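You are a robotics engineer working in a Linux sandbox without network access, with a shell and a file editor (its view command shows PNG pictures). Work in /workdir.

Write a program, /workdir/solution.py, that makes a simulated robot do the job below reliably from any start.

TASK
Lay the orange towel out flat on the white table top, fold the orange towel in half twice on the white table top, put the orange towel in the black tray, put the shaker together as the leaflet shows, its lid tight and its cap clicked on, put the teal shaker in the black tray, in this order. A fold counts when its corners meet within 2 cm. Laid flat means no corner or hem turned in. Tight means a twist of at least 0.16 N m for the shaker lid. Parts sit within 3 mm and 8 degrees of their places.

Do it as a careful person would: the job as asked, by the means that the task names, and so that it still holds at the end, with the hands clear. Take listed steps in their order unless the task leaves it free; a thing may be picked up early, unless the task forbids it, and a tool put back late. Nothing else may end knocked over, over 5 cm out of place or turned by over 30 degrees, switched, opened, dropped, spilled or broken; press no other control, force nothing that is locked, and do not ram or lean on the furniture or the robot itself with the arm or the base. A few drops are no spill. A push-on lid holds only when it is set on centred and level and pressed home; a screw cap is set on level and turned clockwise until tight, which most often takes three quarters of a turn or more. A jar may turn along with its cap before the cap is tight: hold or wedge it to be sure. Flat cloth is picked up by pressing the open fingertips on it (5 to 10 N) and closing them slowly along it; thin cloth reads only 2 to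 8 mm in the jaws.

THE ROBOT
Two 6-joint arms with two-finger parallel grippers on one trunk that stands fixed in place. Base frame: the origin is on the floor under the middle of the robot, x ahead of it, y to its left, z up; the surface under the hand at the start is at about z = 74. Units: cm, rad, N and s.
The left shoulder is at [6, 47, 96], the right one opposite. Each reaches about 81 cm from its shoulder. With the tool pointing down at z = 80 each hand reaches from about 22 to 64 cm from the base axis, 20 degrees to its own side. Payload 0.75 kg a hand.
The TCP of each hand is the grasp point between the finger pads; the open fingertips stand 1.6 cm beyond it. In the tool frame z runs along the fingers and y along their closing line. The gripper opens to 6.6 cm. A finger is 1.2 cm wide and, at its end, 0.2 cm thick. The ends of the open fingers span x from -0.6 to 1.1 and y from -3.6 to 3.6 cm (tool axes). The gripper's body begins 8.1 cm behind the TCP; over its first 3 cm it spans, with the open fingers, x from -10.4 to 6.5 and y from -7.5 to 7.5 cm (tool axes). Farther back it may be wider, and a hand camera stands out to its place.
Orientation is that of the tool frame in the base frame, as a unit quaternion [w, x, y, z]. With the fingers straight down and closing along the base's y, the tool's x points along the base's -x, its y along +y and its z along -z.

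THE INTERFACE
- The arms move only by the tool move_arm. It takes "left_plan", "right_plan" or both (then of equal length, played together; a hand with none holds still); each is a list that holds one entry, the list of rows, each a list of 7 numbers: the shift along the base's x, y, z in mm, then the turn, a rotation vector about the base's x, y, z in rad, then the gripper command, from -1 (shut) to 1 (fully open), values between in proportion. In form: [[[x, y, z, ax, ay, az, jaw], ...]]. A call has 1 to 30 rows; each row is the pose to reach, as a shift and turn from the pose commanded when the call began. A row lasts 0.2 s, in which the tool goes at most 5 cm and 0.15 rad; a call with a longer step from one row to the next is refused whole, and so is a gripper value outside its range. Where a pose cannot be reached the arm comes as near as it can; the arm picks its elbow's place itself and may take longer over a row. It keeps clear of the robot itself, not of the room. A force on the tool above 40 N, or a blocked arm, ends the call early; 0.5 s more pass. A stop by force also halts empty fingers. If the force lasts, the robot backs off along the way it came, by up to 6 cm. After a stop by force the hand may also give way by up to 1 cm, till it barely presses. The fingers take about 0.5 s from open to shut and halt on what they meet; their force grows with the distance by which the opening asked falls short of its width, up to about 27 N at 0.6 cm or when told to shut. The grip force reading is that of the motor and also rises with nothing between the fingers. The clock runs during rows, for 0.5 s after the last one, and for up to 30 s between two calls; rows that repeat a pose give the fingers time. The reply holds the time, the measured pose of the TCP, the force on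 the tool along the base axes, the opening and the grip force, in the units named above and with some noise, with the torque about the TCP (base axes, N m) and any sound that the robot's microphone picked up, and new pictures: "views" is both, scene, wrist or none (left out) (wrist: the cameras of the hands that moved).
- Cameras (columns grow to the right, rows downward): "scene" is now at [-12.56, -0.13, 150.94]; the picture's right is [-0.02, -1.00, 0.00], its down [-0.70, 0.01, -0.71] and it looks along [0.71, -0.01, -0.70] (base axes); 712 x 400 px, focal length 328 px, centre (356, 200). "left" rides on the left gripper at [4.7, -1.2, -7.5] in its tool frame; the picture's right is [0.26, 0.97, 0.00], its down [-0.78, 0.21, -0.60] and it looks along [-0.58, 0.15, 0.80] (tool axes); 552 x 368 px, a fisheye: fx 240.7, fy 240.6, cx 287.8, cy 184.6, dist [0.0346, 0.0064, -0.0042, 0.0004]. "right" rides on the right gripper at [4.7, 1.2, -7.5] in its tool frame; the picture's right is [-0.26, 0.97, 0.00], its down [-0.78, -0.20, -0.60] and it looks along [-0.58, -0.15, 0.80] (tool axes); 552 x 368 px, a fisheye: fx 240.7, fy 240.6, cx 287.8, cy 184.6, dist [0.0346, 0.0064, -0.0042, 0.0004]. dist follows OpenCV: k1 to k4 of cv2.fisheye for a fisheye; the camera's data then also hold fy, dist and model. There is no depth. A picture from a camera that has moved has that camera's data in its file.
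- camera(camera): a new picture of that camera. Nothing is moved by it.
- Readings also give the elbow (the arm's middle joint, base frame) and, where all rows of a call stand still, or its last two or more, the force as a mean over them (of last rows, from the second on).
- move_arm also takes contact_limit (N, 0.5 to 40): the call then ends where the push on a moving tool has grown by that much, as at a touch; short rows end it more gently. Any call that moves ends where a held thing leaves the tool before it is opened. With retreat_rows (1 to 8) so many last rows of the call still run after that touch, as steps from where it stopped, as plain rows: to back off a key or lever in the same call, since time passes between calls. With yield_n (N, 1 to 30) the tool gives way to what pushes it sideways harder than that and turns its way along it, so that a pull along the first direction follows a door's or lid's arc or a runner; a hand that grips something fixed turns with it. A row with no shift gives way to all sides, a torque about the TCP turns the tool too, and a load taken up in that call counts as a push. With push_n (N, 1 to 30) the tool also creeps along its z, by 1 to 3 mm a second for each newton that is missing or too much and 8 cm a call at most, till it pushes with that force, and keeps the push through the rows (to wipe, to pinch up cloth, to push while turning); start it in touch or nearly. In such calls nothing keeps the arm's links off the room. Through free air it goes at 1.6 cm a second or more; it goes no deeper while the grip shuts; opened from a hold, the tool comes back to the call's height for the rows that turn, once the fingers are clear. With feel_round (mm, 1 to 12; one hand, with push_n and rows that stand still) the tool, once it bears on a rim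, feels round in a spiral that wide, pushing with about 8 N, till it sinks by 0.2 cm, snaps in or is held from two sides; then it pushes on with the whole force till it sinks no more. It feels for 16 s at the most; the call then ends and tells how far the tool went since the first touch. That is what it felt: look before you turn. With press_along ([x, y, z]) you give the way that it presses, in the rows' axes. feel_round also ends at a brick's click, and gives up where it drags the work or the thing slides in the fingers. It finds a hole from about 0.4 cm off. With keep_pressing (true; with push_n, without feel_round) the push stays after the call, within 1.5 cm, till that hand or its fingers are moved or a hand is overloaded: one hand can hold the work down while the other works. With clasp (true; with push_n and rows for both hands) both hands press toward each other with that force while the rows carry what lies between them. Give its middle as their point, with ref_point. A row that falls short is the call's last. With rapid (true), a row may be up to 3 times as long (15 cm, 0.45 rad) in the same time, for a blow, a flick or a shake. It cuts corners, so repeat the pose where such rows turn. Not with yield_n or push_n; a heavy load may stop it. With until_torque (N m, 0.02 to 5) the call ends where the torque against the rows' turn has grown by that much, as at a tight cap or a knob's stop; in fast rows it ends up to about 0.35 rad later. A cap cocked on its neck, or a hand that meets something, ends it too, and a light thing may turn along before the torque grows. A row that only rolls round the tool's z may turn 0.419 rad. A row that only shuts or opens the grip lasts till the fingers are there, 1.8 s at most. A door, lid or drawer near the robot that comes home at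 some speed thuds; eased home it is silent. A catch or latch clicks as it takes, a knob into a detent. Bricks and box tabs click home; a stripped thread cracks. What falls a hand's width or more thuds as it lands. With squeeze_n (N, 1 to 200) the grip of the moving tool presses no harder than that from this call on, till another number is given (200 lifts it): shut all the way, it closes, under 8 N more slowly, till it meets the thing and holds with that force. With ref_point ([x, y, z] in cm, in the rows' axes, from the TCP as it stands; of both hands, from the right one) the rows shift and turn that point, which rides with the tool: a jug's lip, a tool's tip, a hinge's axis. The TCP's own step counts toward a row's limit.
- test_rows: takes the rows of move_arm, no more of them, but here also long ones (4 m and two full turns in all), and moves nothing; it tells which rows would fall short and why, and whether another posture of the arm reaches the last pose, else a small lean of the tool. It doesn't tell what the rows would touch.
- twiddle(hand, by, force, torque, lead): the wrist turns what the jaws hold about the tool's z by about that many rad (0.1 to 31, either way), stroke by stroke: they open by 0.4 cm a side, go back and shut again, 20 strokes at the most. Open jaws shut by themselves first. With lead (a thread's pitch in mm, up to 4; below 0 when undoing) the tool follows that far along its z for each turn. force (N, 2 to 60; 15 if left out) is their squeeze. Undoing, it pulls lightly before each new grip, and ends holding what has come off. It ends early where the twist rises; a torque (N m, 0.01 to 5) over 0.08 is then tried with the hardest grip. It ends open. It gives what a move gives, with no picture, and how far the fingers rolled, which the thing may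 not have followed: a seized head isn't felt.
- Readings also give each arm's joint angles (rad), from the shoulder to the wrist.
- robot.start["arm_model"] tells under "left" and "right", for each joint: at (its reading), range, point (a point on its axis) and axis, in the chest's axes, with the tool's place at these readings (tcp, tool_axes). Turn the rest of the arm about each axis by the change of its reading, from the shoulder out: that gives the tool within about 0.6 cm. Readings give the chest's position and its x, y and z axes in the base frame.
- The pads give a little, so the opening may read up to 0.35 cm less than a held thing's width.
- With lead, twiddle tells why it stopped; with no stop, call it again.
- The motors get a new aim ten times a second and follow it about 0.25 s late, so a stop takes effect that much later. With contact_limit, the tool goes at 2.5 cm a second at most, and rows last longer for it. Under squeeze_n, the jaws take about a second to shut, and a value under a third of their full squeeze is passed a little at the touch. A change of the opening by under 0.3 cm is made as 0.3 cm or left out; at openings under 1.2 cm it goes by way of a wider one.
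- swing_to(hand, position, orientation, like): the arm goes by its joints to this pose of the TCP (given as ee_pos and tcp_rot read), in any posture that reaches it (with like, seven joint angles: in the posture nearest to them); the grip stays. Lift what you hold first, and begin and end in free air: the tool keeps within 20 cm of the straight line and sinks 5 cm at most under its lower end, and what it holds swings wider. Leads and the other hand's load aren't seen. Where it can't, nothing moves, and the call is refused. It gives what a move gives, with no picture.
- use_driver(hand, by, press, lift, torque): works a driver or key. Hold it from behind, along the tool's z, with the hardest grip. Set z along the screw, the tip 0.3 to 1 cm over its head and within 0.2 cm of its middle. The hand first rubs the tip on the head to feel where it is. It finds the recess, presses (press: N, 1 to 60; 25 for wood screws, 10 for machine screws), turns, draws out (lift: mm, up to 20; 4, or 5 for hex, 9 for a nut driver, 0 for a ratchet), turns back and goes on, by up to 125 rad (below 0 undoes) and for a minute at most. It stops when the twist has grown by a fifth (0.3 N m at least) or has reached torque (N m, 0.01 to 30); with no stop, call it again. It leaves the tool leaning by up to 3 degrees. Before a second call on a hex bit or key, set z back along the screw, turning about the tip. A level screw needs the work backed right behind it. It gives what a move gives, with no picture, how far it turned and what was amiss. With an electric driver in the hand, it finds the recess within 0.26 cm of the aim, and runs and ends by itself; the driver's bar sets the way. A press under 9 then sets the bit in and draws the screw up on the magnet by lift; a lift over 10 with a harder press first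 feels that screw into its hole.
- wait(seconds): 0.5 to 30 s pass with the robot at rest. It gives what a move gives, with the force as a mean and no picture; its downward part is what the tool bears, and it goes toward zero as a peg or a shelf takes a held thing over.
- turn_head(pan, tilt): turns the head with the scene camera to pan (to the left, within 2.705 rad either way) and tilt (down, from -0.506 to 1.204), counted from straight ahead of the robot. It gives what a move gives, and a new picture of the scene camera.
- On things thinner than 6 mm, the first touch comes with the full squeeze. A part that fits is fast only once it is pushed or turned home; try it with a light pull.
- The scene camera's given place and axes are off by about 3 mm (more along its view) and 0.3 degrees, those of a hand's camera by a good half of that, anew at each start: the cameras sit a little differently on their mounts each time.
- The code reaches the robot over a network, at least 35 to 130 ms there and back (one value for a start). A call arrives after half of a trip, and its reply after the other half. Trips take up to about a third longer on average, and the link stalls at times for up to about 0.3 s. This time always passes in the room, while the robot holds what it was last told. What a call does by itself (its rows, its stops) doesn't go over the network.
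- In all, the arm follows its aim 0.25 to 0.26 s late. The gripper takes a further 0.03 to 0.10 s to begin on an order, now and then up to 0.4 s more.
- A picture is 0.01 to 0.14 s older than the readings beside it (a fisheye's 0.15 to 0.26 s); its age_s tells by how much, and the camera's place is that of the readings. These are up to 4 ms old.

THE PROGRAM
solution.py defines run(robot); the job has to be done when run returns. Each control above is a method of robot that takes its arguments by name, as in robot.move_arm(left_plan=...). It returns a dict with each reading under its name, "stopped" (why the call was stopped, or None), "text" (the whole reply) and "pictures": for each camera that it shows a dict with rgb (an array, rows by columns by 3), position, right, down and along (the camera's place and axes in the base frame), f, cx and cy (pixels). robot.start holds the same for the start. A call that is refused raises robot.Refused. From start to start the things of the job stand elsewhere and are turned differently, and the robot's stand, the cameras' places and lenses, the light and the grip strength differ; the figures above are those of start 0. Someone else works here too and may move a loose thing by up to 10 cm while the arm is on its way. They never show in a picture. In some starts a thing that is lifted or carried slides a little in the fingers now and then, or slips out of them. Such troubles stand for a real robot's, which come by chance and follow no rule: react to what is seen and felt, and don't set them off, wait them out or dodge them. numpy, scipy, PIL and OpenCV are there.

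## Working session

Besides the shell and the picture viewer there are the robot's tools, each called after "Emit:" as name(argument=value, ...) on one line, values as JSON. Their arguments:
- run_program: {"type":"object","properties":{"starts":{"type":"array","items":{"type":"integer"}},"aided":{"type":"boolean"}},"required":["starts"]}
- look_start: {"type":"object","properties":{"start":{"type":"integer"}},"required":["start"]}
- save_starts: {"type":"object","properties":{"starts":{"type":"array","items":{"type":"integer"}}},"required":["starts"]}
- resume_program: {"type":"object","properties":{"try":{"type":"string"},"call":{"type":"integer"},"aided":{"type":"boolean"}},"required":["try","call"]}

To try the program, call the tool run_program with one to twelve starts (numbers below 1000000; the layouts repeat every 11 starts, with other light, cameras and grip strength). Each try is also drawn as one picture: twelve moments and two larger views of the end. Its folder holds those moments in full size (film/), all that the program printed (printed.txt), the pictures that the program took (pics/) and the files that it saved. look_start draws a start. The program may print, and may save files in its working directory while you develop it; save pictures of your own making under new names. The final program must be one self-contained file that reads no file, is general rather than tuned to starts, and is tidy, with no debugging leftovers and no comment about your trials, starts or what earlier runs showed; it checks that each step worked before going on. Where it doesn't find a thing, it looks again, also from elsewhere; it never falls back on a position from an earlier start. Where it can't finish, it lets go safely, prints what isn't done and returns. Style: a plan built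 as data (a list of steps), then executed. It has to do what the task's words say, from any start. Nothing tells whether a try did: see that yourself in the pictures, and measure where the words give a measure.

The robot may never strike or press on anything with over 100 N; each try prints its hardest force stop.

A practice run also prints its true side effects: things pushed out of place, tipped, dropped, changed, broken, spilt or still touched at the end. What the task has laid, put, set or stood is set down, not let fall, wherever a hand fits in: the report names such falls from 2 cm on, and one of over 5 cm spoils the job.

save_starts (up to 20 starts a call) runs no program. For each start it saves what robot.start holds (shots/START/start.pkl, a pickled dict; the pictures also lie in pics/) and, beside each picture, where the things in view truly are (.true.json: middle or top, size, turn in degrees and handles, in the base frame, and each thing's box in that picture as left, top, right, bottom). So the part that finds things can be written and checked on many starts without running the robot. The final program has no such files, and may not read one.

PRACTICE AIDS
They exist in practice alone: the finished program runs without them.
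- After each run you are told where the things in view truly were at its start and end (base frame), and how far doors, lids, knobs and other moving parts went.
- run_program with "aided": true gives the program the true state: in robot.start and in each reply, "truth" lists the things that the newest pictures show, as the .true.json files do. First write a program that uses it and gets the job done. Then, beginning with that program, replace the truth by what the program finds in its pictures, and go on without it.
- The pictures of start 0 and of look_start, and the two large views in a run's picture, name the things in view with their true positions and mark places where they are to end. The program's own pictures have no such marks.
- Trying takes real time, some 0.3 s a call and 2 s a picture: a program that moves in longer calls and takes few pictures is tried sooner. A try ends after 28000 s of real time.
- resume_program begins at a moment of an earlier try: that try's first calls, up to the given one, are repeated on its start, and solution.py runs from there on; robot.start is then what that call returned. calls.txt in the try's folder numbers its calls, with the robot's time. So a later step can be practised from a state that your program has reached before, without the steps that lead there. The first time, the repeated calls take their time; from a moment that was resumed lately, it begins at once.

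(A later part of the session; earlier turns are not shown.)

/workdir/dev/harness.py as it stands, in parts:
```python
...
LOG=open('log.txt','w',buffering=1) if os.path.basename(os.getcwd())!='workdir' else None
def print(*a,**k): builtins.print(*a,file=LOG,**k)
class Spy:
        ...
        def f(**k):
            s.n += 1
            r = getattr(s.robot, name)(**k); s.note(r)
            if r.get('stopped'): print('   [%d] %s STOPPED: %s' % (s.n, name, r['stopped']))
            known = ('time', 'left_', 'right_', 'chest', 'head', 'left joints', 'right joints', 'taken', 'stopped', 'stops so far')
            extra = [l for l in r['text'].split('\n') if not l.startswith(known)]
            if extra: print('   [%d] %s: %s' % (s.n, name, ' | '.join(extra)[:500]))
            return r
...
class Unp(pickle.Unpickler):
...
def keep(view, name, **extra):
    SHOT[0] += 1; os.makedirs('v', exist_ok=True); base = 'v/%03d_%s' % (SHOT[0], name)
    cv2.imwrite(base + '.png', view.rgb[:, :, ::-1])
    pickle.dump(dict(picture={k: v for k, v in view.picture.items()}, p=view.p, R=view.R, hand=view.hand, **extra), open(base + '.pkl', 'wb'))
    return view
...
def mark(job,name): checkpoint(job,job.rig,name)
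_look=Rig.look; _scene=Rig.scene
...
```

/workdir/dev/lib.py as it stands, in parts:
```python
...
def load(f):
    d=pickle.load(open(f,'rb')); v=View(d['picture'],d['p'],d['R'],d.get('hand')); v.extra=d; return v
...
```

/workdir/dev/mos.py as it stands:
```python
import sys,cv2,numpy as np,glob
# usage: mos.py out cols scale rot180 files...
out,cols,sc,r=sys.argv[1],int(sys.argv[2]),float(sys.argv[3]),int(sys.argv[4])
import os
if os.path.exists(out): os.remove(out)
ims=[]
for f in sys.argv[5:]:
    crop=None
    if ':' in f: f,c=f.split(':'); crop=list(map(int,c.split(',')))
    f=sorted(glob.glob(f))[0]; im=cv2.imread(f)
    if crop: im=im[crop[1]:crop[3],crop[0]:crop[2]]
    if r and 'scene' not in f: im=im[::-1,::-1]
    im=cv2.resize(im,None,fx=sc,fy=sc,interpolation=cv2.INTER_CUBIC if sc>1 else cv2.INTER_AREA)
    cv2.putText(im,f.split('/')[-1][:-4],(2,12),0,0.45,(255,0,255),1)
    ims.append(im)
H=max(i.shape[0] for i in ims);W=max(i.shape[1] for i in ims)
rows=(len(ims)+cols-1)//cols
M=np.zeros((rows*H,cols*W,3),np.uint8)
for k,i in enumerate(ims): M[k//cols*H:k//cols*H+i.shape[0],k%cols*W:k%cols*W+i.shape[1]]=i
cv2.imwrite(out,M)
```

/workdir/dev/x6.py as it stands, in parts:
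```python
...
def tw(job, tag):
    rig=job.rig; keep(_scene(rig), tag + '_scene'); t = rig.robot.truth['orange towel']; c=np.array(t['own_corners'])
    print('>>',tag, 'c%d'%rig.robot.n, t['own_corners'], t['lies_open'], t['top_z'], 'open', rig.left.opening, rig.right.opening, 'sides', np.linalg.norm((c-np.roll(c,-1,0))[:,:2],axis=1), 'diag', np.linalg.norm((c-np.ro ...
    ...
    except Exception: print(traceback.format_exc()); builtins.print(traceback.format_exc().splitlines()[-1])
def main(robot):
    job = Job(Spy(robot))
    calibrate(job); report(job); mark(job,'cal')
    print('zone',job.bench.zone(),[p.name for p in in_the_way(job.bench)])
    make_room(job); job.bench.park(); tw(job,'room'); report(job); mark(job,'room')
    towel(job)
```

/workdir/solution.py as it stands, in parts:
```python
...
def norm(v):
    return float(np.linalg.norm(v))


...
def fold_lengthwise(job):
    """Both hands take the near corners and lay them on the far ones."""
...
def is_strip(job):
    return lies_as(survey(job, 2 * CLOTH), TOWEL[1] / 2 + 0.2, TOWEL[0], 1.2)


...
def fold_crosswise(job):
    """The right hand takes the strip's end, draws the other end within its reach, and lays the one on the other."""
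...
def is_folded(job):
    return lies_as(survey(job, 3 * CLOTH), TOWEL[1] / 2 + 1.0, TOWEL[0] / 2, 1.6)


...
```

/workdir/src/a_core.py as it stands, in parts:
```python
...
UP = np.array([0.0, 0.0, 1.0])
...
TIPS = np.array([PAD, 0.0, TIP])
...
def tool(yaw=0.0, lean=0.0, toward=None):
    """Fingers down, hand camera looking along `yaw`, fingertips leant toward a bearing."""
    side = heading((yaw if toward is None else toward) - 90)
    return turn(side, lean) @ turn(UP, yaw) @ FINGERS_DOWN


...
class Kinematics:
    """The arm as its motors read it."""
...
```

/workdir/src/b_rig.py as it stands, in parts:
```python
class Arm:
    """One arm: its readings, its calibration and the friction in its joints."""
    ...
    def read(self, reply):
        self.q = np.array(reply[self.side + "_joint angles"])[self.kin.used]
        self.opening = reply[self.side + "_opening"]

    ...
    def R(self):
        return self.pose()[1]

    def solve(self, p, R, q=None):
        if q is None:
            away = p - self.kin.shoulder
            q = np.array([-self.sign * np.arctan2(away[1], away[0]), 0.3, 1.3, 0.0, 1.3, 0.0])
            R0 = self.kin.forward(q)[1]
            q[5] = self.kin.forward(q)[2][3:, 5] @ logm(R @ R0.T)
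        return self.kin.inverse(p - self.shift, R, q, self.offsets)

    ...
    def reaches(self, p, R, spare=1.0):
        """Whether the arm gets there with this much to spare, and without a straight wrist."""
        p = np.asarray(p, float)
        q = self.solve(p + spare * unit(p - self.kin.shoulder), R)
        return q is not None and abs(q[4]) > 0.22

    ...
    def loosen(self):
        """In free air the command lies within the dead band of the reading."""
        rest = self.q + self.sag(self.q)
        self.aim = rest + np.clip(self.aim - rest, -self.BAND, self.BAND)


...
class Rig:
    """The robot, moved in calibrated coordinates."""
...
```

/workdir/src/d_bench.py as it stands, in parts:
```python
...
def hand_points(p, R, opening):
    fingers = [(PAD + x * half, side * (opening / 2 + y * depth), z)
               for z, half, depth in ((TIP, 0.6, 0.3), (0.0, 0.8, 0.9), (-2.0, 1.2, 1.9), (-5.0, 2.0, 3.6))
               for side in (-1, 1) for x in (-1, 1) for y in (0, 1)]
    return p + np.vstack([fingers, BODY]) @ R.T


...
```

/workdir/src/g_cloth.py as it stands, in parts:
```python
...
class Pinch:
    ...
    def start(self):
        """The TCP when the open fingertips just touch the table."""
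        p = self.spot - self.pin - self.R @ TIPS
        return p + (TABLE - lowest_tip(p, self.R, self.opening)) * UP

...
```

View /workdir/tmp/m.png

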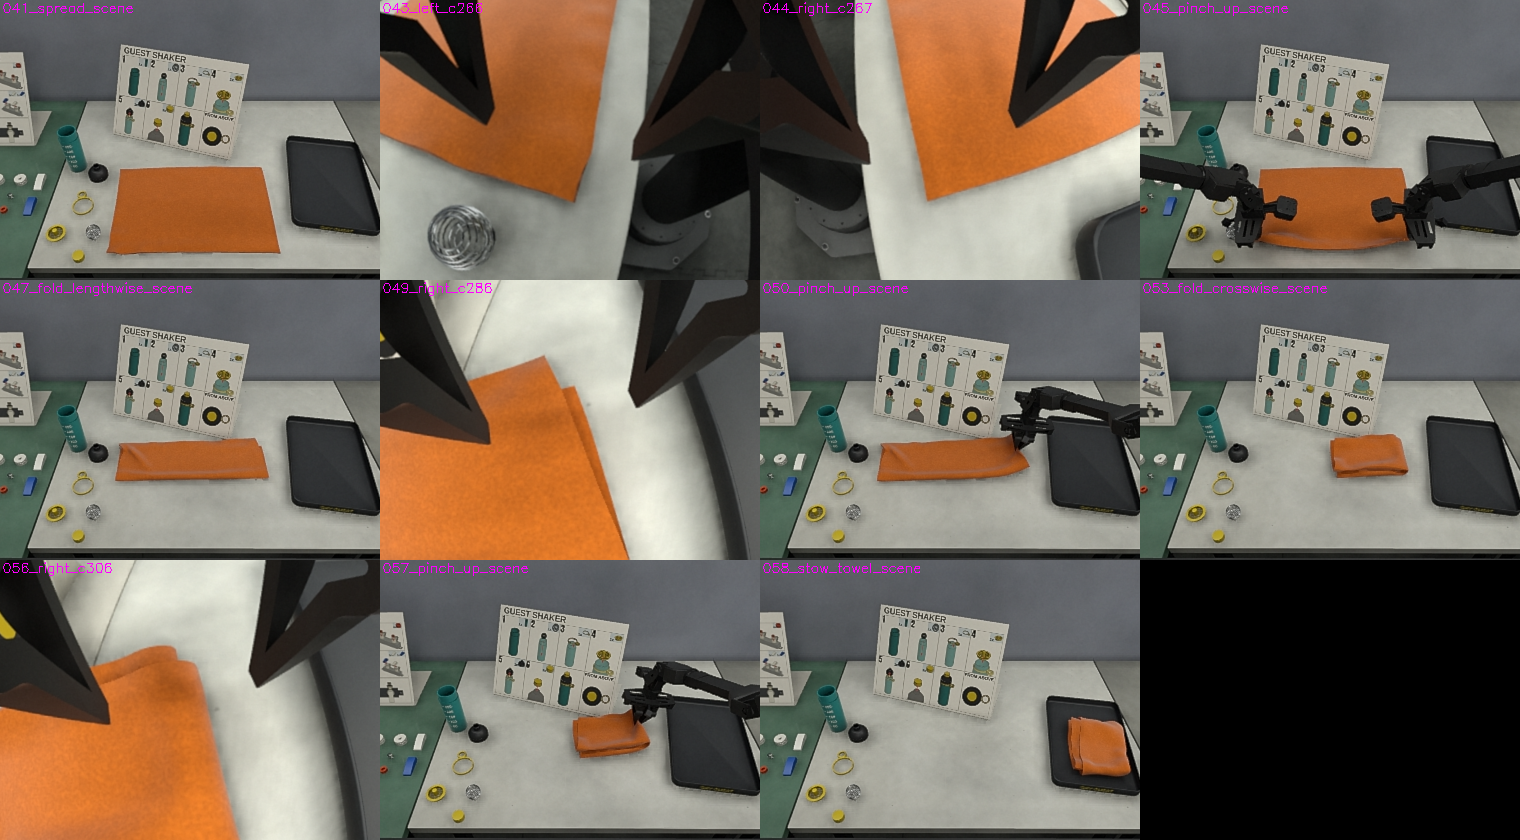

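```bash
cd /workdir; ls runs/027_start0; grep -n "box \[\[" runs/027_start0/log.txt; sed -n 268,284p runs/027_start0/calls.txt | cut -c1-330
```

```text
calls.txt
ck_cal.pkl
ck_fold_crosswise.pkl
ck_fold_lengthwise.pkl
ck_room.pkl
ck_spread.pkl
ck_stow_towel.pkl
film
film.png
log.txt
pics
printed.txt
solution.py
v
39:   box [[33.1, 16.8], [58.9, 19.5], [59.3, -24.8], [30.0, -23.4]] [25.96 44.29 29.39 40.26] misfit 1.95 area 1148.1200000000001
50:   box [[29.9, 20.2], [58.2, 19.3], [58.4, -23.7], [28.9, -24.2]] [28.34 43.03 29.53 44.37] misfit 0.58 area 1278.6000000000001
61:   box [[28.9, 20.0], [57.9, 20.5], [58.7, -23.8], [29.0, -23.7]] [29.03 44.4  29.69 43.69] misfit 0.47 area 1306.9600000000003
69:   box [[45.2, 20.4], [59.6, 20.6], [61.7, -23.0], [45.8, -24.1]] [14.46 43.66 15.87 44.59] misfit 0.61 area 679.3200000000002
77:   box [[45.7, -2.5], [61.3, -1.0], [63.5, -23.4], [46.9, -24.0]] [15.64 22.47 16.67 21.5 ] misfit 1.04 area 357.76000000000005
268 599.3 s move_arm
269 600.6 s move_arm
270 601.6 s move_arm
271 603.8 s move_arm
272 611.6 s move_arm
273 613.2 s move_arm
274 613.2 s camera
275 619.2 s move_arm
276 622.6 s move_arm
277 625.4 s move_arm
278 627.5 s move_arm
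279 630.1 s move_arm
280 632.7 s move_arm
281 637.5 s move_arm
282 637.6 s camera
283 637.8 s camera
284 637.9 s camera
```

```bash
cd /workdir
cat >> dev/harness.py <<'E'
def resume_auto(robot, name='spread'):
    """Load the checkpoint of the try whose calls.txt has this time."""
    import glob
    t='%.1f s'%robot.start['time']
    for path in sorted(glob.glob('/workdir/runs/*/ck_%s.pkl'%name)):
        d=os.path.dirname(path)
        if not os.path.exists(d+'/calls.txt'): continue
        ns=[int(l.split()[0]) for l in open(d+'/calls.txt') if ' %s '%t in l]
        if not ns: continue
        job,n=Unp(open(path,'rb')).load()
        if abs(job.rig.left.kin.tcp-Kinematics(ARM_MODEL(robot,job),np.array(robot.start['chest position'])).tcp).max()>1e-6: continue
        job.rig.robot=Spy(robot,ns[-1]); job.rig.reply=robot.start; print('resumed',path,ns,n)
        for arm in job.rig.arms: arm.read(robot.start); arm.loosen()
        return job
def ARM_MODEL(robot,job): return robot.start['arm_model']['left']
FILM=[0]
_call=Rig.call
def call(s,name,**k):
    r=_call(s,name,**k); n=s.robot.n
    TR.write('%d %s t%.1f '%(n,name,r['time'])+' '.join('%s tips %s z %s o %.2f F %s'%(a.side[0],a.tips,a.R[:,2],a.opening,r[a.side+'_ft_force']) for a in s.arms)+'\n')
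    if FILM[0] and name in('move_arm','twiddle'):
        for a in s.arms:
            if a.side+'_plan' in k or k.get('hand')==a.side: keep(_look(s,a),'film_%s_c%d'%(a.side,n))
        keep(_scene(s),'film_scene_c%d'%n)
        for w in FILM[1:]:
            t=s.robot.truth.get(w,{}); print('   film c%d'%n,w,t.get('own_corners') or {k:t.get(k) for k in('centre','yaw','tilt')},t.get('top_z',''),' '.join('%s %s o%.2f'%(a.side[0],a.tips,a.opening) for a in s.arms))
    return r
Rig.call=call
TR=open('trace.txt','w',buffering=1) if LOG else None
E
python3 - <<'E'
import pickle
s=pickle.load(open('/workdir/shots/0/start.pkl','rb')); print(list(s.keys()))
E
grep -n "arm_model" dev/x*.py | head; cat dev/x5.py | tail -30; sed -n 195,201p runs/027_start1/calls.txt; sed -n 229,232p runs/027_start7/calls.txt;  sed -n 279,282p runs/027_start8/calls.txt
```

```text
['stopped', 'text', 'time', 'left_ee_pos', 'left_tcp_rot', 'left_ft_force', 'left_moment', 'left_opening', 'left_grip_force', 'left_joint angles', 'left_elbow', 'right_ee_pos', 'right_tcp_rot', 'right_ft_force', 'right_moment', 'right_opening', 'right_grip_force', 'right_joint angles', 'right_elbow', 'chest position', 'chest axes', 'head pan, tilt', 'pictures', 'arm_model']
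    for a in arms: keep(_look(rig, a), 'free')
def run(robot):
    job = resume(robot, '020_start4/ck_dragged.pkl'); rig = job.rig; L, R = rig.arms
    c = tw(rig, 'start')
    X = heading(0); Y = heading(90)
    e = (c[0]+c[3])/2 - 7.5*X - 4.0*Y
    for lean in range(10, 45, 2):
        O1 = tool(0, lean, R.outward(e))
        if R.reaches(tipat(e, 1.5, O1), O1, .3): break
    print('lean', lean, e)
    a = e - 38*Y
    rr = page(R, a, e, O1, 0, h=1.6, r=1.0)
    rig.follow({R: rr[1:6]}, speed=7)
    rig.follow({R: rr[6:]}, speed=5); tw(rig, 'end'); keep(_look(rig, R), 'r')
    letgo(job, [R])
    job.bench.park(); c = tw(rig, 'free'); print(c[0]-c[1], c[3]-c[2])
    mark(job, 'fold2')
    o = Outline(_scene(rig), Grid((30,75),(-35,30),.2), 1.5); box = o.rectangle(); print(box)
    g = (box[2]+box[3])/2 + 1.5*Y
    pinch2(job, {R: (g, tool(0, 12, 90), Y)}, 6.0, pin=1.5); tw(rig, 'pinched')
    if R.opening < .1: return
    O = tool(0)
    rig.follow({R: [(tipat(g + y*Y, h, O), O) for y, h in ((2, 8), (6, 17), (8, 28))]}, speed=6); c = tw(rig, 'hung')
    mid, along, ln, wd = job.bench.tray; mid = at(rig.robot.truth['black tray']['top'], 74); A = heading(along)
    O = tool(along + 90)
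    rig.follow({R: [(tipat(mid - 12*A, 27, O), O)]}, speed=10); rig.call('wait', seconds=1.5); c = tw(rig, 'over')
    mark(job, 'over')
    rig.follow({R: [(tipat(mid + s*A, h, O), O) for s, h in ((-12, 23), (-7, 19), (1, 10), (5.5, 3))]}, speed=6); c = tw(rig, 'down')
    letgo(job, [R], 6)
    job.bench.park(); c = tw(rig, 'free')
195 421.7 s move_arm
196 424.1 s move_arm
197 426.7 s move_arm
198 430.0 s move_arm
199 430.0 s camera
200 430.2 s camera
201 430.4 s camera
229 517.6 s move_arm
230 517.7 s camera
231 518.0 s camera
232 518.1 s camera
279 609.7 s move_arm
280 609.8 s camera
281 610.1 s camera
282 610.2 s camera
```

```bash
cd /workdir; python3 - <<'E'
s=open('dev/harness.py').read()
a=s.index('def resume_auto'); b=s.index('FILM=[0]')
s=s[:a]+'''def resume_auto(robot, name='spread'):
    """Load the checkpoint of the try whose calls.txt has this time."""
    import glob
    t='%.1f s'%robot.start['time']; found=[]
    for path in sorted(glob.glob('/workdir/runs/*/ck_%s.pkl'%name)):
        d=os.path.dirname(path)
        if not os.path.exists(d+'/calls.txt'): continue
        ns=[int(l.split()[0]) for l in open(d+'/calls.txt') if ' %s '%t in l]
        if not ns: continue
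        try: job,n=Unp(open(path,'rb')).load()
        except Exception: continue
        found.append((sum(norm(a.q-np.array(robot.start[a.side+'_joint angles'])[a.kin.used]) for a in job.rig.arms),path,ns[-1],n,job))
    miss,path,n1,n,job=min(found,key=lambda f:f[:2])
    job.rig.robot=Spy(robot,n1); job.rig.reply=robot.start; print('resumed',path,n1,n,miss)
    if miss>1e-3:
        for arm in job.rig.arms: arm.read(robot.start); arm.loosen()
    return job
'''+s[b:]
open('dev/harness.py','w').write(s)
x=open('dev/x6.py').read()
open('dev/common.py','w').write(x[:x.index('def main')])
open('dev/x6.py','w').write(x[x.index('def main'):])
print(open('dev/build.py').read())
E
cat > dev/build.py <<'E'
import sys,glob
files=sorted(glob.glob('/workdir/src/*.py'))+(['/workdir/dev/harness.py','/workdir/dev/common.py',sys.argv[1]] if len(sys.argv)>1 else [])
s=''.join(open(f).read() for f in files); open('/workdir/solution.py','w').write(s); compile(s,'solution.py','exec'); print(s.count('\n'),'lines')
E
cat > dev/x7.py <<'E'
def main(robot):
    job=resume_auto(robot)
    FILM[:]=[1,'orange towel']
    fold_lengthwise(job); FILM[0]=0
    is_strip(job); tw(job,'fold1'); mark(job,'fold1'); FILM[0]=1
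    fold_crosswise(job); FILM[0]=0
    is_folded(job); tw(job,'fold2'); mark(job,'fold2')
E
python3 dev/build.py dev/x7.py
```

```text
import sys,glob
parts=[open(f).read() for f in sorted(glob.glob('/workdir/src/*.py'))]
if len(sys.argv)>1: parts+=[open('/workdir/dev/harness.py').read(),open(sys.argv[1]).read()]
s=''.join(parts); compile(s,'solution.py','exec'); open('/workdir/solution.py','w').write(s); print(s.count('\n'),'lines')

1806 lines
```

Emit:
resume_program(try="027_start0", call=262, aided=true)

```text
start 0: the program ran to its end; ended at 688 s after 97 calls; force stops 1, the hardest at 40 N; side effects: none; picture: runs/028_start0/film.png
truly, at the start (base frame, cm): orange towel middle [62.5, 12.7, 76.5], its own corners [[65.9, 21.6, 74.3], [59.9, 7.1, 74.3], [56.5, -2.1, 74.3], [67.2, 23.5, 74.3]], 24% lying open; white table top top [59.5, -9.0, 74.0], turned -90.0 degrees; black tray top [52.1, -42.5, 74.4], turned -99.0 degrees; teal shaker middle [49.6, 15.8, 81.5], turned -106.0 degrees; whisk ball middle [41.0, 9.6, 75.8], turned -88.0 degrees; yellow strainer middle [34.0, 34.8, 75.1], turned -79.0 degrees; carry ring middle [44.3, 30.1, 74.4], turned 16.0 degrees; shaker lid middle [54.9, 27.5, 76.3], turned 87.0 degrees; spout cap middle [35.7, 11.7, 74.8], turned 89.0 degrees; blue tap lever middle [42.7, 44.7, 74.8], turned -90.0 degrees; white tap lever middle [51.7, 44.7, 74.8], turned -90.0 degrees; orange seal cup middle [41.5, 51.8, 74.6], turned -90.0 degrees; coil spring middle [46.5, 51.7, 74.7], turned -90.0 degrees; screw bonnet middle [52.5, 50.8, 74.8], turned 90.0 degrees
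truly, at the end (base frame, cm): orange towel middle [51.7, -10.7, 75.2], its own corners [[63.0, -4.9, 74.3], [61.3, 0.7, 74.3], [57.9, -0.2, 75.3], [60.4, -4.0, 74.3]], 31% lying open; white table top top [59.5, -9.0, 74.0], turned -90.0 degrees; black tray top [52.1, -42.5, 74.4], turned -99.0 degrees; teal shaker middle [58.9, 34.7, 81.5], turned -94.0 degrees; whisk ball middle [33.7, 24.6, 75.8], turned -109.0 degrees; yellow strainer middle [34.0, 34.8, 75.1], turned -79.0 degrees; carry ring middle [44.3, 30.1, 74.4], turned 16.0 degrees; shaker lid middle [54.9, 27.5, 76.3], turned 87.0 degrees; spout cap middle [27.2, 27.2, 74.8], turned 81.0 degrees; orange seal cup middle [41.5, 57.3, 74.6], turned -90.0 degrees; orange seal cup middle [41.5, 51.8, 74.6], turned -90.0 degrees; folded blue t-shirt middle [44.5, -72.7, 79.2], turned -90.0 degrees; blue tap lever middle [42.7, 44.7, 74.8], turned -90.0 degrees; coil spring middle [46.5, 57.2, 74.7], turned -90.0 degrees; folded blue t-shirt middle [44.5, -73.2, 77.1], turned -89.0 degrees; folded blue t-shirt middle [44.5, -72.7, 75.0], turned -91.0 degrees
```

Emit:
resume_program(try="027_start1", call=200, aided=true)

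```text
start 1: the program ran to its end; ended at 534 s after 97 calls; force stops 0; side effects: none; picture: runs/029_start1/film.png
truly, at the start (base frame, cm): orange towel middle [62.4, 12.2, 76.4], its own corners [[65.6, 22.9, 74.3], [59.7, 7.6, 74.3], [52.9, -2.4, 74.3], [67.5, 23.6, 78.5]], 29% lying open; white table top top [59.5, -9.0, 74.0], turned -90.0 degrees; black tray top [50.9, -41.2, 74.4], turned -83.0 degrees; teal shaker middle [37.6, 13.9, 81.5], turned -70.0 degrees; whisk ball middle [44.9, 15.8, 75.8], turned -97.0 degrees; yellow strainer middle [29.0, 27.5, 75.1], turned -95.0 degrees; carry ring middle [44.7, 30.0, 74.4], turned 34.0 degrees; shaker lid middle [55.2, 30.7, 76.3], turned 71.0 degrees; spout cap middle [53.3, 20.9, 74.8], turned 96.0 degrees; blue tap lever middle [42.7, 44.7, 74.8], turned -90.0 degrees; black tray middle [50.9, -41.2, 75.4], turned -83.0 degrees
truly, at the end (base frame, cm): orange towel middle [54.2, -16.4, 75.3], its own corners [[60.7, -4.8, 74.3], [56.0, -5.3, 74.8], [57.4, -6.3, 78.7], [57.0, -5.3, 74.3]], 27% lying open; white table top top [59.5, -9.0, 74.0], turned -90.0 degrees; black tray top [50.9, -41.2, 74.4], turned -83.0 degrees; teal shaker middle [34.8, 35.0, 81.5], turned -76.0 degrees; whisk ball middle [50.6, 36.2, 75.8], turned -147.0 degrees; yellow strainer middle [29.0, 27.5, 75.1], turned -95.0 degrees; carry ring middle [44.7, 30.0, 74.4], turned 34.0 degrees; shaker lid middle [55.2, 30.7, 76.3], turned 71.0 degrees; spout cap middle [27.8, 35.5, 74.8], turned 97.0 degrees; orange seal cup middle [41.5, 57.3, 74.6], turned -90.0 degrees; orange seal cup middle [41.5, 51.8, 74.6], turned -90.0 degrees; blue tap lever middle [42.7, 44.7, 74.8], turned -90.0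 degrees; folded blue t-shirt middle [44.5, -72.7, 79.2], turned -90.0 degrees; folded blue t-shirt middle [44.5, -73.2, 77.1], turned -89.0 degrees; folded blue t-shirt middle [44.5, -72.7, 75.0], turned -91.0 degrees; screw bonnet middle [52.5, 57.8, 74.8], turned 90.0 degrees
```

```bash
cd /workdir; ls -lt runs | head -4
```

```text
total 248
drwxr-xr-x 5 agent agent 4096 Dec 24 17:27 029_start1
drwxr-xr-x 5 agent agent 4096 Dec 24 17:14 028_start0
drwxr-xr-x 5 agent agent 4096 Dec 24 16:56 027_start6
```

```bash
cd /workdir; for r in 028_start0 029_start1; do cut -c1-235 runs/$r/log.txt | grep -v "^>> pinch_up"; done; ls runs/028_start0/v/*.png | xargs -n1 basename | tr '\n' ' '
```

```text
resumed /workdir/runs/027_start0/ck_spread.pkl 262 262 0.0
   film c264 orange towel [[28.3, 20.4, 74.8], [28.5, -23.8, 74.3], [58.2, -23.5, 74.3], [57.4, 21.2, 74.3]] 74.9 l [29.97 18.69 80.37] o6.57 r [ 25.01 -55.29 102.67] o4.46
   film c267 orange towel [[28.3, 20.4, 74.8], [28.5, -23.8, 74.3], [58.2, -23.5, 74.3], [57.4, 21.2, 74.3]] 74.9 l [29.98 18.68 80.32] o6.57 r [ 30.07 -22.4   80.17] o6.57
near left [28.88 20.   74.  ] [28.96 20.12 74.  ]
near right [ 29.  -23.7  74. ] [ 28.75 -23.7   74.  ]
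   film c272 orange towel [[28.3, 20.4, 74.8], [28.5, -23.8, 74.3], [58.2, -23.5, 74.3], [57.4, 21.2, 74.3]] 74.9 l [29.71 18.59 75.42] o3.56 r [ 30.1  -22.32  80.21] o6.57
   film c275 orange towel [[28.3, 20.4, 74.8], [28.5, -23.8, 74.3], [58.2, -23.5, 74.3], [57.4, 21.2, 74.3]] 74.9 l [29.65 18.65 75.39] o3.56 r [ 29.33 -22.29  75.37] o3.56
   film c278 orange towel [[28.3, 20.4, 74.8], [28.5, -23.8, 74.3], [58.2, -23.5, 74.3], [57.4, 21.2, 74.3]] 74.9 l [29.76 18.49 75.59] o3.56 r [ 29.63 -21.88  75.63] o3.56
   film c282 orange towel [[28.5, 20.3, 74.6], [28.6, -23.8, 74.3], [58.2, -23.5, 74.3], [57.4, 21.2, 74.3]] 74.9 l [30.   18.38 74.23] o3.51 r [ 29.66 -22.01  74.1 ] o3.49
   film c286 orange towel [[31.3, 20.0, 75.5], [30.9, -23.3, 75.4], [57.7, -23.7, 74.3], [57.4, 21.1, 74.3]] 75.9 l [31.34 18.03 74.25] o0.83 r [ 31.09 -21.48  74.12] o0.38
   film c290 orange towel [[31.0, 19.8, 78.2], [31.1, -23.1, 78.0], [57.7, -23.6, 74.3], [57.3, 21.1, 74.3]] 78.2 l [31.36 18.   76.73] o0.31 r [ 31.23 -21.31  76.8 ] o0.36
pinch_up -> True
   film c295 orange towel [[51.8, 21.4, 84.6], [52.6, -22.7, 84.6], [57.4, -23.2, 74.3], [57.6, 21.2, 74.3]] 84.6 l [52.1  19.5  83.24] o0.29 r [ 52.68 -21.05  83.7 ] o0.34
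   film c299 orange towel [[55.7, 21.5, 76.7], [56.6, -22.7, 76.2], [57.8, -23.3, 74.3], [58.0, 21.1, 74.2]] 76.8 l [55.95 19.53 75.3 ] o0.29 r [ 56.72 -21.16  75.21] o0.34
   film c303 orange towel [[57.2, 21.4, 76.4], [58.6, -21.3, 78.7], [57.9, -23.7, 74.3], [59.1, 20.6, 74.2]] 78.7 l [55.86 19.53 75.22] o4.54 r [ 56.97 -21.56  75.09] o4.46
   film c307 orange towel [[60.9, 20.9, 76.0], [61.3, -22.4, 74.4], [57.8, -23.7, 74.3], [58.9, 20.8, 74.3]] 76.7 l [56.23 20.31 79.78] o4.55 r [ 56.95 -21.83  79.57] o4.46
   box [[46.0, 20.9], [60.4, 20.2], [60.6, -23.3], [44.8, -23.8]] [14.44 43.52 15.74 44.69] misfit 0.56 area 677.4800000000001
>> fold1 c315 [[60.9, 20.9, 76.0], [61.3, -22.4, 74.4], [57.8, -23.7, 74.3], [58.9, 20.8, 74.3]] 0.53 76.7 open 4.55 4.46 sides [43.3   3.73 44.51  2.  ] diag [44.71 43.27]
== checkpoint fold1 call 315 t 640.8 real 769
   film c317 orange towel [[60.9, 20.9, 76.0], [61.3, -22.4, 74.4], [57.8, -23.7, 74.3], [58.9, 20.8, 74.3]] 76.7 l [ 24.85  55.23 102.99] o4.55 r [ 53.17 -22.54  80.28] o6.57
end [ 60.56 -23.32  74.  ] [ 60.96 -22.2   74.  ]
   film c321 orange towel [[60.9, 20.9, 76.0], [61.3, -22.4, 74.4], [57.8, -23.7, 74.3], [58.9, 20.8, 74.3]] 76.7 l [ 24.84  55.23 103.03] o4.55 r [ 53.08 -22.38  75.72] o3.98
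   film c324 orange towel [[60.9, 20.9, 76.0], [61.3, -22.4, 74.4], [57.8, -23.7, 74.3], [58.9, 20.8, 74.3]] 76.7 l [ 24.84  55.23 103.03] o4.55 r [ 52.86 -22.22  75.48] o3.98
   film c327 orange towel [[60.9, 20.9, 76.0], [61.7, -22.1, 74.4], [58.2, -23.4, 74.3], [58.9, 20.8, 74.3]] 76.7 l [ 24.82  55.22 103.  ] o4.55 r [ 53.28 -22.02  74.4 ] o3.98
   film c330 orange towel [[60.7, 20.7, 75.9], [61.5, -22.5, 74.3], [57.5, -22.9, 74.3], [58.6, 20.6, 74.3]] 76.7 l [ 24.83  55.2  103.  ] o4.55 r [ 53.77 -21.22  74.6 ] o0.49
   film c333 orange towel [[60.7, 20.7, 75.9], [61.6, -22.8, 74.9], [57.6, -23.2, 76.0], [58.6, 20.6, 74.3]] 78.8 l [ 24.81  55.24 103.  ] o4.55 r [ 53.7  -21.11  76.96] o0.43
pinch_up -> True
   film c337 orange towel [[60.7, 0.2, 75.9], [61.0, -41.7, 83.7], [57.9, -40.6, 85.5], [58.7, 0.0, 74.3]] 88.1 l [ 24.77  55.22 102.94] o4.55 r [ 53.61 -38.66  86.24] o0.43
far [61.17 -0.78 74.  ] [ 0.28  0.96 -0.  ] 1.0440733069708628
   film c341 orange towel [[62.3, -3.3, 75.6], [55.0, -18.3, 89.8], [52.1, -16.3, 93.0], [60.1, -2.9, 74.3]] 93.7 l [ 24.76  55.21 102.99] o4.55 r [ 49.56 -12.84  92.14] o0.43
   film c344 orange towel [[62.3, -3.3, 75.6], [56.8, -13.1, 86.7], [53.5, -11.1, 89.6], [60.1, -2.9, 74.3]] 90.3 l [ 24.76  55.21 102.99] o4.55 r [51.21 -7.46 88.74] o0.43
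   film c347 orange towel [[62.6, -3.5, 75.2], [59.9, 1.4, 77.3], [53.6, -4.2, 78.8], [60.2, -2.9, 74.3]] 78.8 l [ 24.72  55.2  102.99] o4.55 r [52.41 -1.01 76.63] o0.43
   film c350 orange towel [[62.9, -4.9, 74.3], [60.7, 0.9, 74.5], [53.0, -2.4, 79.2], [60.3, -4.0, 74.3]] 79.2 l [ 24.72  55.2  102.99] o4.55 r [52.28 -0.94 76.62] o4.52
   film c353 orange towel [[63.0, -4.9, 74.3], [61.3, 0.7, 74.3], [57.9, -0.2, 75.3], [60.4, -4.0, 74.3]] 77.3 l [ 24.7   55.23 102.99] o4.55 r [51.95 -1.27 80.49] o4.54
   box [[46.2, 2.1], [63.8, 0.2], [56.8, -23.8], [42.7, -19.8]] [17.7  24.97 14.59 22.21] misfit 2.44 area 372.4000000000001
>> fold2 c359 [[63.0, -4.9, 74.3], [61.3, 0.7, 74.3], [57.9, -0.2, 75.3], [60.4, -4.0, 74.3]] 0.31 77.3 open 4.55 4.54 sides [5.85 3.52 4.55 2.75] diag [6.94 4.79]
== checkpoint fold2 call 359 t 688.1 real 862
resumed /workdir/runs/027_start1/ck_spread.pkl 200 291 0.03405520943073109
   film c202 orange towel [[29.4, 18.2, 74.3], [29.3, -25.3, 74.5], [58.3, -26.2, 74.4], [58.7, 18.6, 74.3]] 74.9 l [31.36 17.08 80.03] o6.59 r [ 24.98 -55.2  102.5 ] o4.54
   film c205 orange towel [[29.4, 18.2, 74.3], [29.3, -25.3, 74.5], [58.3, -26.2, 74.4], [58.7, 18.6, 74.3]] 74.9 l [31.3  17.15 79.94] o6.59 r [ 31.55 -23.59  80.16] o6.59
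near left [30.21 18.37 74.  ] [29.34 18.57 74.  ]
near right [ 30.18 -24.86  74.  ] [ 29.28 -25.14  74.  ]
   film c210 orange towel [[29.4, 18.2, 74.3], [29.3, -25.3, 74.5], [58.3, -26.2, 74.4], [58.7, 18.6, 74.3]] 74.9 l [30.02 17.25 75.29] o3.60 r [ 31.55 -23.59  80.16] o6.59
   film c213 orange towel [[29.4, 18.2, 74.3], [29.3, -25.3, 74.5], [58.3, -26.2, 74.4], [58.7, 18.6, 74.3]] 74.9 l [30.02 17.25 75.29] o3.60 r [ 30.54 -23.29  75.58] o3.60
   film c216 orange towel [[29.4, 18.2, 74.3], [29.3, -25.3, 74.5], [58.3, -26.2, 74.4], [58.7, 18.6, 74.3]] 74.9 l [30.09 16.96 75.4 ] o3.60 r [ 29.91 -23.6   75.42] o3.60
   film c220 orange towel [[29.6, 18.1, 74.3], [30.1, -25.0, 74.5], [58.3, -26.2, 74.4], [58.7, 18.6, 74.3]] 74.9 l [30.32 16.69 74.33] o3.53 r [ 30.21 -23.44  74.2 ] o3.53
   film c224 orange towel [[32.0, 17.4, 75.2], [32.0, -24.7, 75.4], [58.5, -26.0, 74.4], [57.6, 18.7, 74.3]] 76.0 l [31.66 16.28 74.31] o0.29 r [ 31.85 -23.02  74.25] o0.36
   film c228 orange towel [[32.1, 17.3, 77.8], [32.1, -24.7, 78.0], [58.5, -26.0, 74.4], [57.6, 18.7, 74.3]] 78.5 l [31.78 16.16 76.84] o0.29 r [ 31.89 -22.98  76.76] o0.36
pinch_up -> True
   film c233 orange towel [[53.6, 18.4, 84.8], [53.1, -24.9, 84.6], [58.4, -25.7, 74.4], [57.4, 18.8, 74.3]] 85.6 l [53.27 17.09 83.73] o0.29 r [ 52.92 -23.09  83.46] o0.36
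   film c237 orange towel [[57.6, 18.6, 76.4], [57.2, -24.8, 76.4], [59.2, -25.6, 74.3], [57.7, 18.6, 74.3]] 77.8 l [57.41 17.36 75.46] o0.29 r [ 57.02 -23.03  75.24] o0.36
   film c241 orange towel [[57.1, 19.7, 75.4], [57.8, -23.7, 77.3], [60.5, -25.5, 74.2], [55.7, 18.8, 74.2]] 77.5 l [57.56 17.5  75.4 ] o4.54 r [ 57.33 -23.17  75.13] o4.46
   film c245 orange towel [[58.6, 19.4, 74.3], [63.2, -23.9, 74.3], [60.4, -25.5, 74.3], [55.7, 19.0, 74.3]] 76.4 l [57.47 17.55 79.87] o4.54 r [ 57.44 -23.18  79.62] o4.46
   box [[44.5, 17.8], [58.8, 18.5], [62.4, -24.4], [47.6, -25.9]] [14.28 42.99 14.87 43.81] misfit 0.58 area 641.2800000000001
>> fold1 c253 [[58.6, 19.4, 74.3], [63.2, -23.9, 74.3], [60.4, -25.5, 74.3], [55.7, 19.0, 74.3]] 0.52 76.4 open 4.54 4.46 sides [43.54  3.22 44.75  2.93] diag [44.94 43.55]
== checkpoint fold1 call 253 t 483.4 real 614
   film c255 orange towel [[58.6, 19.4, 74.3], [63.2, -23.9, 74.3], [60.4, -25.5, 74.3], [55.7, 19.0, 74.3]] 76.4 l [ 24.92  54.94 102.98] o4.54 r [ 54.98 -24.21  80.34] o6.59
end [ 62.39 -24.38  74.  ] None
   film c259 orange towel [[58.6, 19.4, 74.3], [63.2, -23.9, 74.3], [60.4, -25.5, 74.3], [55.7, 19.0, 74.3]] 76.4 l [ 24.9   54.98 102.98] o4.54 r [ 54.89 -24.02  75.63] o3.96
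   film c262 orange towel [[58.6, 19.4, 74.3], [63.2, -23.9, 74.3], [60.4, -25.5, 74.3], [55.7, 19.0, 74.3]] 76.4 l [ 24.9   54.98 102.98] o4.54 r [ 54.65 -24.03  75.57] o3.96
   film c265 orange towel [[58.6, 19.4, 74.3], [63.2, -23.9, 74.3], [60.4, -25.5, 74.3], [55.7, 19.0, 74.3]] 76.4 l [ 24.9   54.98 102.98] o4.54 r [ 54.83 -23.96  74.4 ] o3.96
   film c268 orange towel [[59.0, 18.7, 74.3], [63.0, -24.3, 75.7], [59.4, -24.6, 76.5], [56.0, 18.4, 74.3]] 77.0 l [ 24.88  54.97 102.95] o4.54 r [ 55.36 -22.91  74.59] o0.58
   film c271 orange towel [[58.9, 18.6, 74.3], [63.4, -23.5, 77.4], [60.3, -23.1, 78.7], [56.0, 18.4, 74.3]] 79.7 l [ 24.88  54.97 102.95] o4.54 r [ 55.56 -22.75  77.22] o0.47
pinch_up -> True
   film c275 orange towel [[60.1, -1.6, 74.3], [64.8, -40.2, 85.9], [61.4, -39.9, 87.0], [57.1, -1.9, 74.3]] 88.1 l [ 24.87  54.97 102.99] o4.54 r [ 56.56 -40.41  85.86] o0.47
far [59.63 -3.28 74.  ] [-0.21  0.98 -0.  ] 1.0728511905870803
   film c279 orange towel [[59.5, -3.5, 74.3], [52.4, -9.8, 84.9], [58.5, -13.3, 89.8], [56.6, -4.0, 74.3]] 91.2 l [ 24.81  54.99 102.93] o4.54 r [ 53.84 -14.49  88.61] o0.47
   film c282 orange towel [[59.5, -3.5, 74.3], [52.4, -9.7, 84.7], [58.5, -13.1, 89.7], [56.6, -4.0, 74.3]] 91.0 l [ 24.81  54.99 102.93] o4.54 r [ 53.81 -14.3   88.48] o0.47
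   film c285 orange towel [[60.0, -3.5, 74.5], [55.3, -4.0, 75.4], [54.8, -9.0, 79.5], [56.6, -4.0, 74.3]] 79.5 l [ 24.81  54.99 102.93] o4.54 r [52.62 -8.1  75.8 ] o0.47
   film c288 orange towel [[60.5, -4.7, 74.5], [55.8, -5.3, 74.9], [55.2, -10.5, 79.3], [56.8, -5.3, 74.3]] 79.3 l [ 24.8   54.98 102.97] o4.54 r [52.61 -7.68 75.56] o4.46
   film c291 orange towel [[60.7, -4.8, 74.3], [56.0, -5.3, 74.8], [57.4, -6.3, 78.7], [57.0, -5.3, 74.3]] 78.7 l [ 24.8   54.98 102.97] o4.54 r [52.66 -7.67 80.05] o4.50
   box [[44.9, -7.4], [59.8, -4.5], [63.5, -26.0], [48.3, -28.1]] [15.19 21.74 15.3  20.94] misfit 0.70 area 332.24000000000007
>> fold2 c297 [[60.7, -4.8, 74.3], [56.0, -5.3, 74.8], [57.4, -6.3, 78.7], [57.0, -5.3, 74.3]] 0.27 78.7 open 4.54 4.5 sides [4.73 1.72 1.08 3.73] diag [3.62 1.  ]
== checkpoint fold2 call 297 t 533.8 real 718
001_scene_c263.png 002_film_left_c264.png 003_film_scene_c264.png 004_film_right_c267.png 005_film_scene_c267.png 006_left_c270.png 007_right_c271.png 008_film_left_c272.png 009_film_scene_c272.png 010_film_right_c275.png 011_film_scene_c275.png 012_film_left_c278.png 013_film_right_c278.png 014_film_scene_c278.png 015_film_left_c282.png 016_film_right_c282.png 017_film_scene_c282.png 018_film_left_c286.png 019_film_right_c286.png 020_film_scene_c286.png 021_film_left_c290.png 022_film_right_c290.png 023_film_scene_c290.png 024_pinch_up_scene.png 025_film_left_c295.png 026_film_right_c295.png 027_film_scene_c295.png 028_film_left_c299.png 029_film_right_c299.png 030_film_scene_c299.png 031_film_left_c303.png 032_film_right_c303.png 033_film_scene_c303.png 034_film_left_c307.png 035_film_right_c307.png 036_film_scene_c307.png 037_scene_c314.png 038_fold1_scene.png 039_scene_c316.png 040_film_right_c317.png 041_film_scene_c317.png 042_right_c320.png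 043_film_right_c321.png 044_film_scene_c321.png 045_film_right_c324.png 046_film_scene_c324.png 047_film_right_c327.png 048_film_scene_c327.png 049_film_right_c330.png 050_film_scene_c330.png 051_film_right_c333.png 052_film_scene_c333.png 053_pinch_up_scene.png 054_film_right_c337.png 055_film_scene_c337.png 056_scene_c340.png 057_film_right_c341.png 058_film_scene_c341.png 059_film_right_c344.png 060_film_scene_c344.png 061_film_right_c347.png 062_film_scene_c347.png 063_film_right_c350.png 064_film_scene_c350.png 065_film_right_c353.png 066_film_scene_c353.png 067_scene_c358.png 068_fold2_scene.png 
```

```bash
cd /workdir; V=runs/028_start0/v; python3 dev/mos.py tmp/m.png 4 0.85 1 $V/016*.png $V/019*.png $V/022*.png $V/026*.png $V/029*.png $V/032*.png $V/035*.png $V/034*.png  $V/028*.png $V/031*.png $V/030*.png:200,130,520,343 $V/036*.png:200,130,520,343
```

```text
(no output)
```

View /workdir/tmp/m.png

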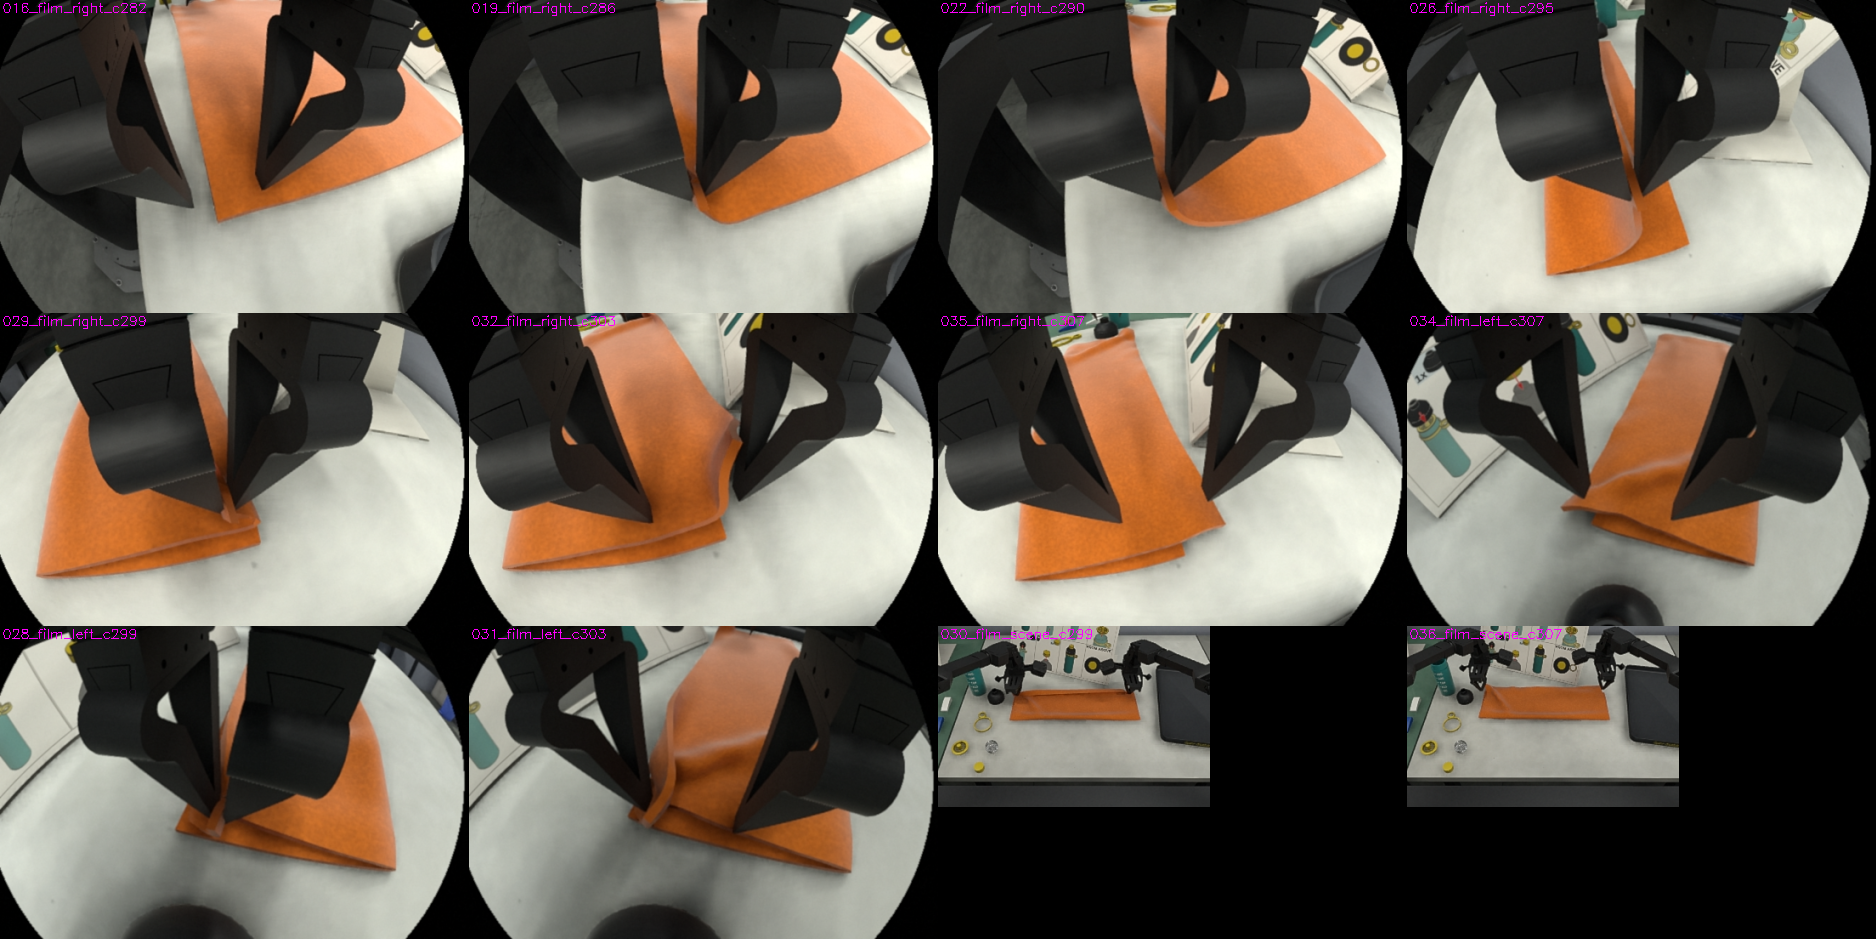

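```bash
cd /workdir
cat dev/lib.py | head -30; cat > /tmp/t.py <<'E'
import sys; sys.path.insert(0,'/workdir/dev')
from lib import *
import pickle
st=pickle.load(open('/workdir/shots/0/start.pkl','rb'))
L,R=Arm('left',st),Arm('right',st)
for arm in (L,R):
  for x,y in ((55,20.5),(57,20.5),(55,17),(57,17),(58,16)):
    res=[]
    for yaw in (-90*arm.sign,90*arm.sign):
      for lean in range(0,50,2):
        O=tool(yaw,lean,-90*arm.sign); pt=np.array([x,y*arm.sign,74.])
        if all(arm.reaches(pt-O@TIPS+u*UP,O,.6) for u in(-.6,7)): res.append(lean); break
      else: res.append(None)
    print(arm.side,x,y,res)
for lean in (0,30,45,55,65):
  for y in (17,21,24):
    O=tool(-90,lean,0); pt=np.array([30,y,75.2]); q=L.solve(pt-O@TIPS,O); print(lean,y,None if q is None else q.round(2), hand_points(pt-O@TIPS,O,4)[:,2].min().round(1))
print(L.kin.low,L.kin.high)
E
python3 /tmp/t.py
```

```text
import glob,pickle,json,time,numpy as np
np.set_printoptions(precision=2, suppress=True, linewidth=170)
exec(''.join(open(f).read() for f in sorted(glob.glob('/workdir/src/*.py'))))
def load(f):
    d=pickle.load(open(f,'rb')); v=View(d['picture'],d['p'],d['R'],d.get('hand')); v.extra=d; return v
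def shot(n,cam='scene'):
    s=pickle.load(open(f'/workdir/shots/{n}/start.pkl','rb')); v=View(s['pictures'][cam])
    T={t['name']:t for t in json.load(open(f'/workdir/shots/{n}/pics/000_{cam}.true.json'))['things']}
    return v,T
def save(name,im): cv2.imwrite('/workdir/tmp/'+name,im[:,:,::-1] if im.ndim==3 else im)
def mosaic(ims,cols):
    H=max(i.shape[0] for i in ims);W=max(i.shape[1] for i in ims); rows=(len(ims)+cols-1)//cols
    M=np.zeros((rows*H,cols*W,3),np.uint8)
    for k,i in enumerate(ims): M[k//cols*H:k//cols*H+i.shape[0],k%cols*W:k%cols*W+i.shape[1]]=i if i.ndim==3 else i[...,None]
    return M
PAL=np.array([(255,255,255),(150,150,150),(255,0,255),(0,0,0),(255,230,0),(255,110,0),(0,160,160),(0,0,200)],np.uint8)
def draw(im,v,part,foot,axes=np.eye(3),col=(255,0,0),z=1):
    m=part.mask(v,foot,axes,np.zeros(2,int),np.array(v.rgb.shape[1::-1]),z)
    cs,_=cv2.findContours(m,cv2.RETR_LIST,cv2.CHAIN_APPROX_NONE); cv2.drawContours(im,cs,-1,col,1); return im
NAMES={'teal shaker':BOTTLE,'whisk ball':BALL,'carry ring':RING,'yellow strainer':STRAINER,'shaker lid':LID,'spout cap':CAP}
def true_foot(t):
    c=at(t['centre'],t['foot_top_z'][0])
    return c-1.2*heading(t['yaw']) if t['name']=='carry ring' else c
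left 55 20.5 [0, 0]
left 57 20.5 [0, 0]
left 55 17 [0, 0]
left 57 17 [4, 2]
left 58 16 [12, 10]
right 55 20.5 [0, 0]
right 57 20.5 [0, 0]
right 55 17 [0, 0]
right 57 17 [4, 2]
right 58 16 [12, 10]
0 17 [ 0.9   0.49  1.95 -0.    0.7  -0.67] 75.2
0 21 [ 0.83  0.42  2.08 -0.    0.64 -0.74] 75.2
0 24 [ 0.77  0.38  2.17 -0.    0.59 -0.8 ] 75.2
30 17 [ 1.16  0.46  2.18 -1.09  0.54  0.56] 74.1
30 21 [ 1.11  0.4   2.32 -1.25  0.49  0.69] 74.1
30 24 [ 1.05  0.36  2.42 -1.4   0.46  0.8 ] 74.1
45 17 [ 1.29  0.55  2.23 -1.47  0.75  1.04] 73.6
45 21 [ 1.25  0.5   2.37 -1.61  0.74  1.18] 73.6
45 24 [ 1.21  0.48  2.47 -1.73  0.74  1.3 ] 73.6
55 17 [ 1.36  0.64  2.22 -1.58  0.93  1.23] 73.3
55 21 [ 1.33  0.61  2.37 -1.69  0.93  1.37] 73.3
55 24 [ 1.31  0.6   2.47 -1.78  0.94  1.48] 73.3
65 17 [ 1.43  0.76  2.2  -1.62  1.12  1.36] 72.5
65 21 [ 1.4   0.74  2.34 -1.7   1.12  1.49] 72.5
65 24 [ 1.38  0.73  2.44 -1.77  1.14  1.6 ] 72.5
[-3.03 -1.8   0.48 -3.03 -1.81 -3.03] [3.03 1.2  3.09 3.03 2.18 3.03]
```

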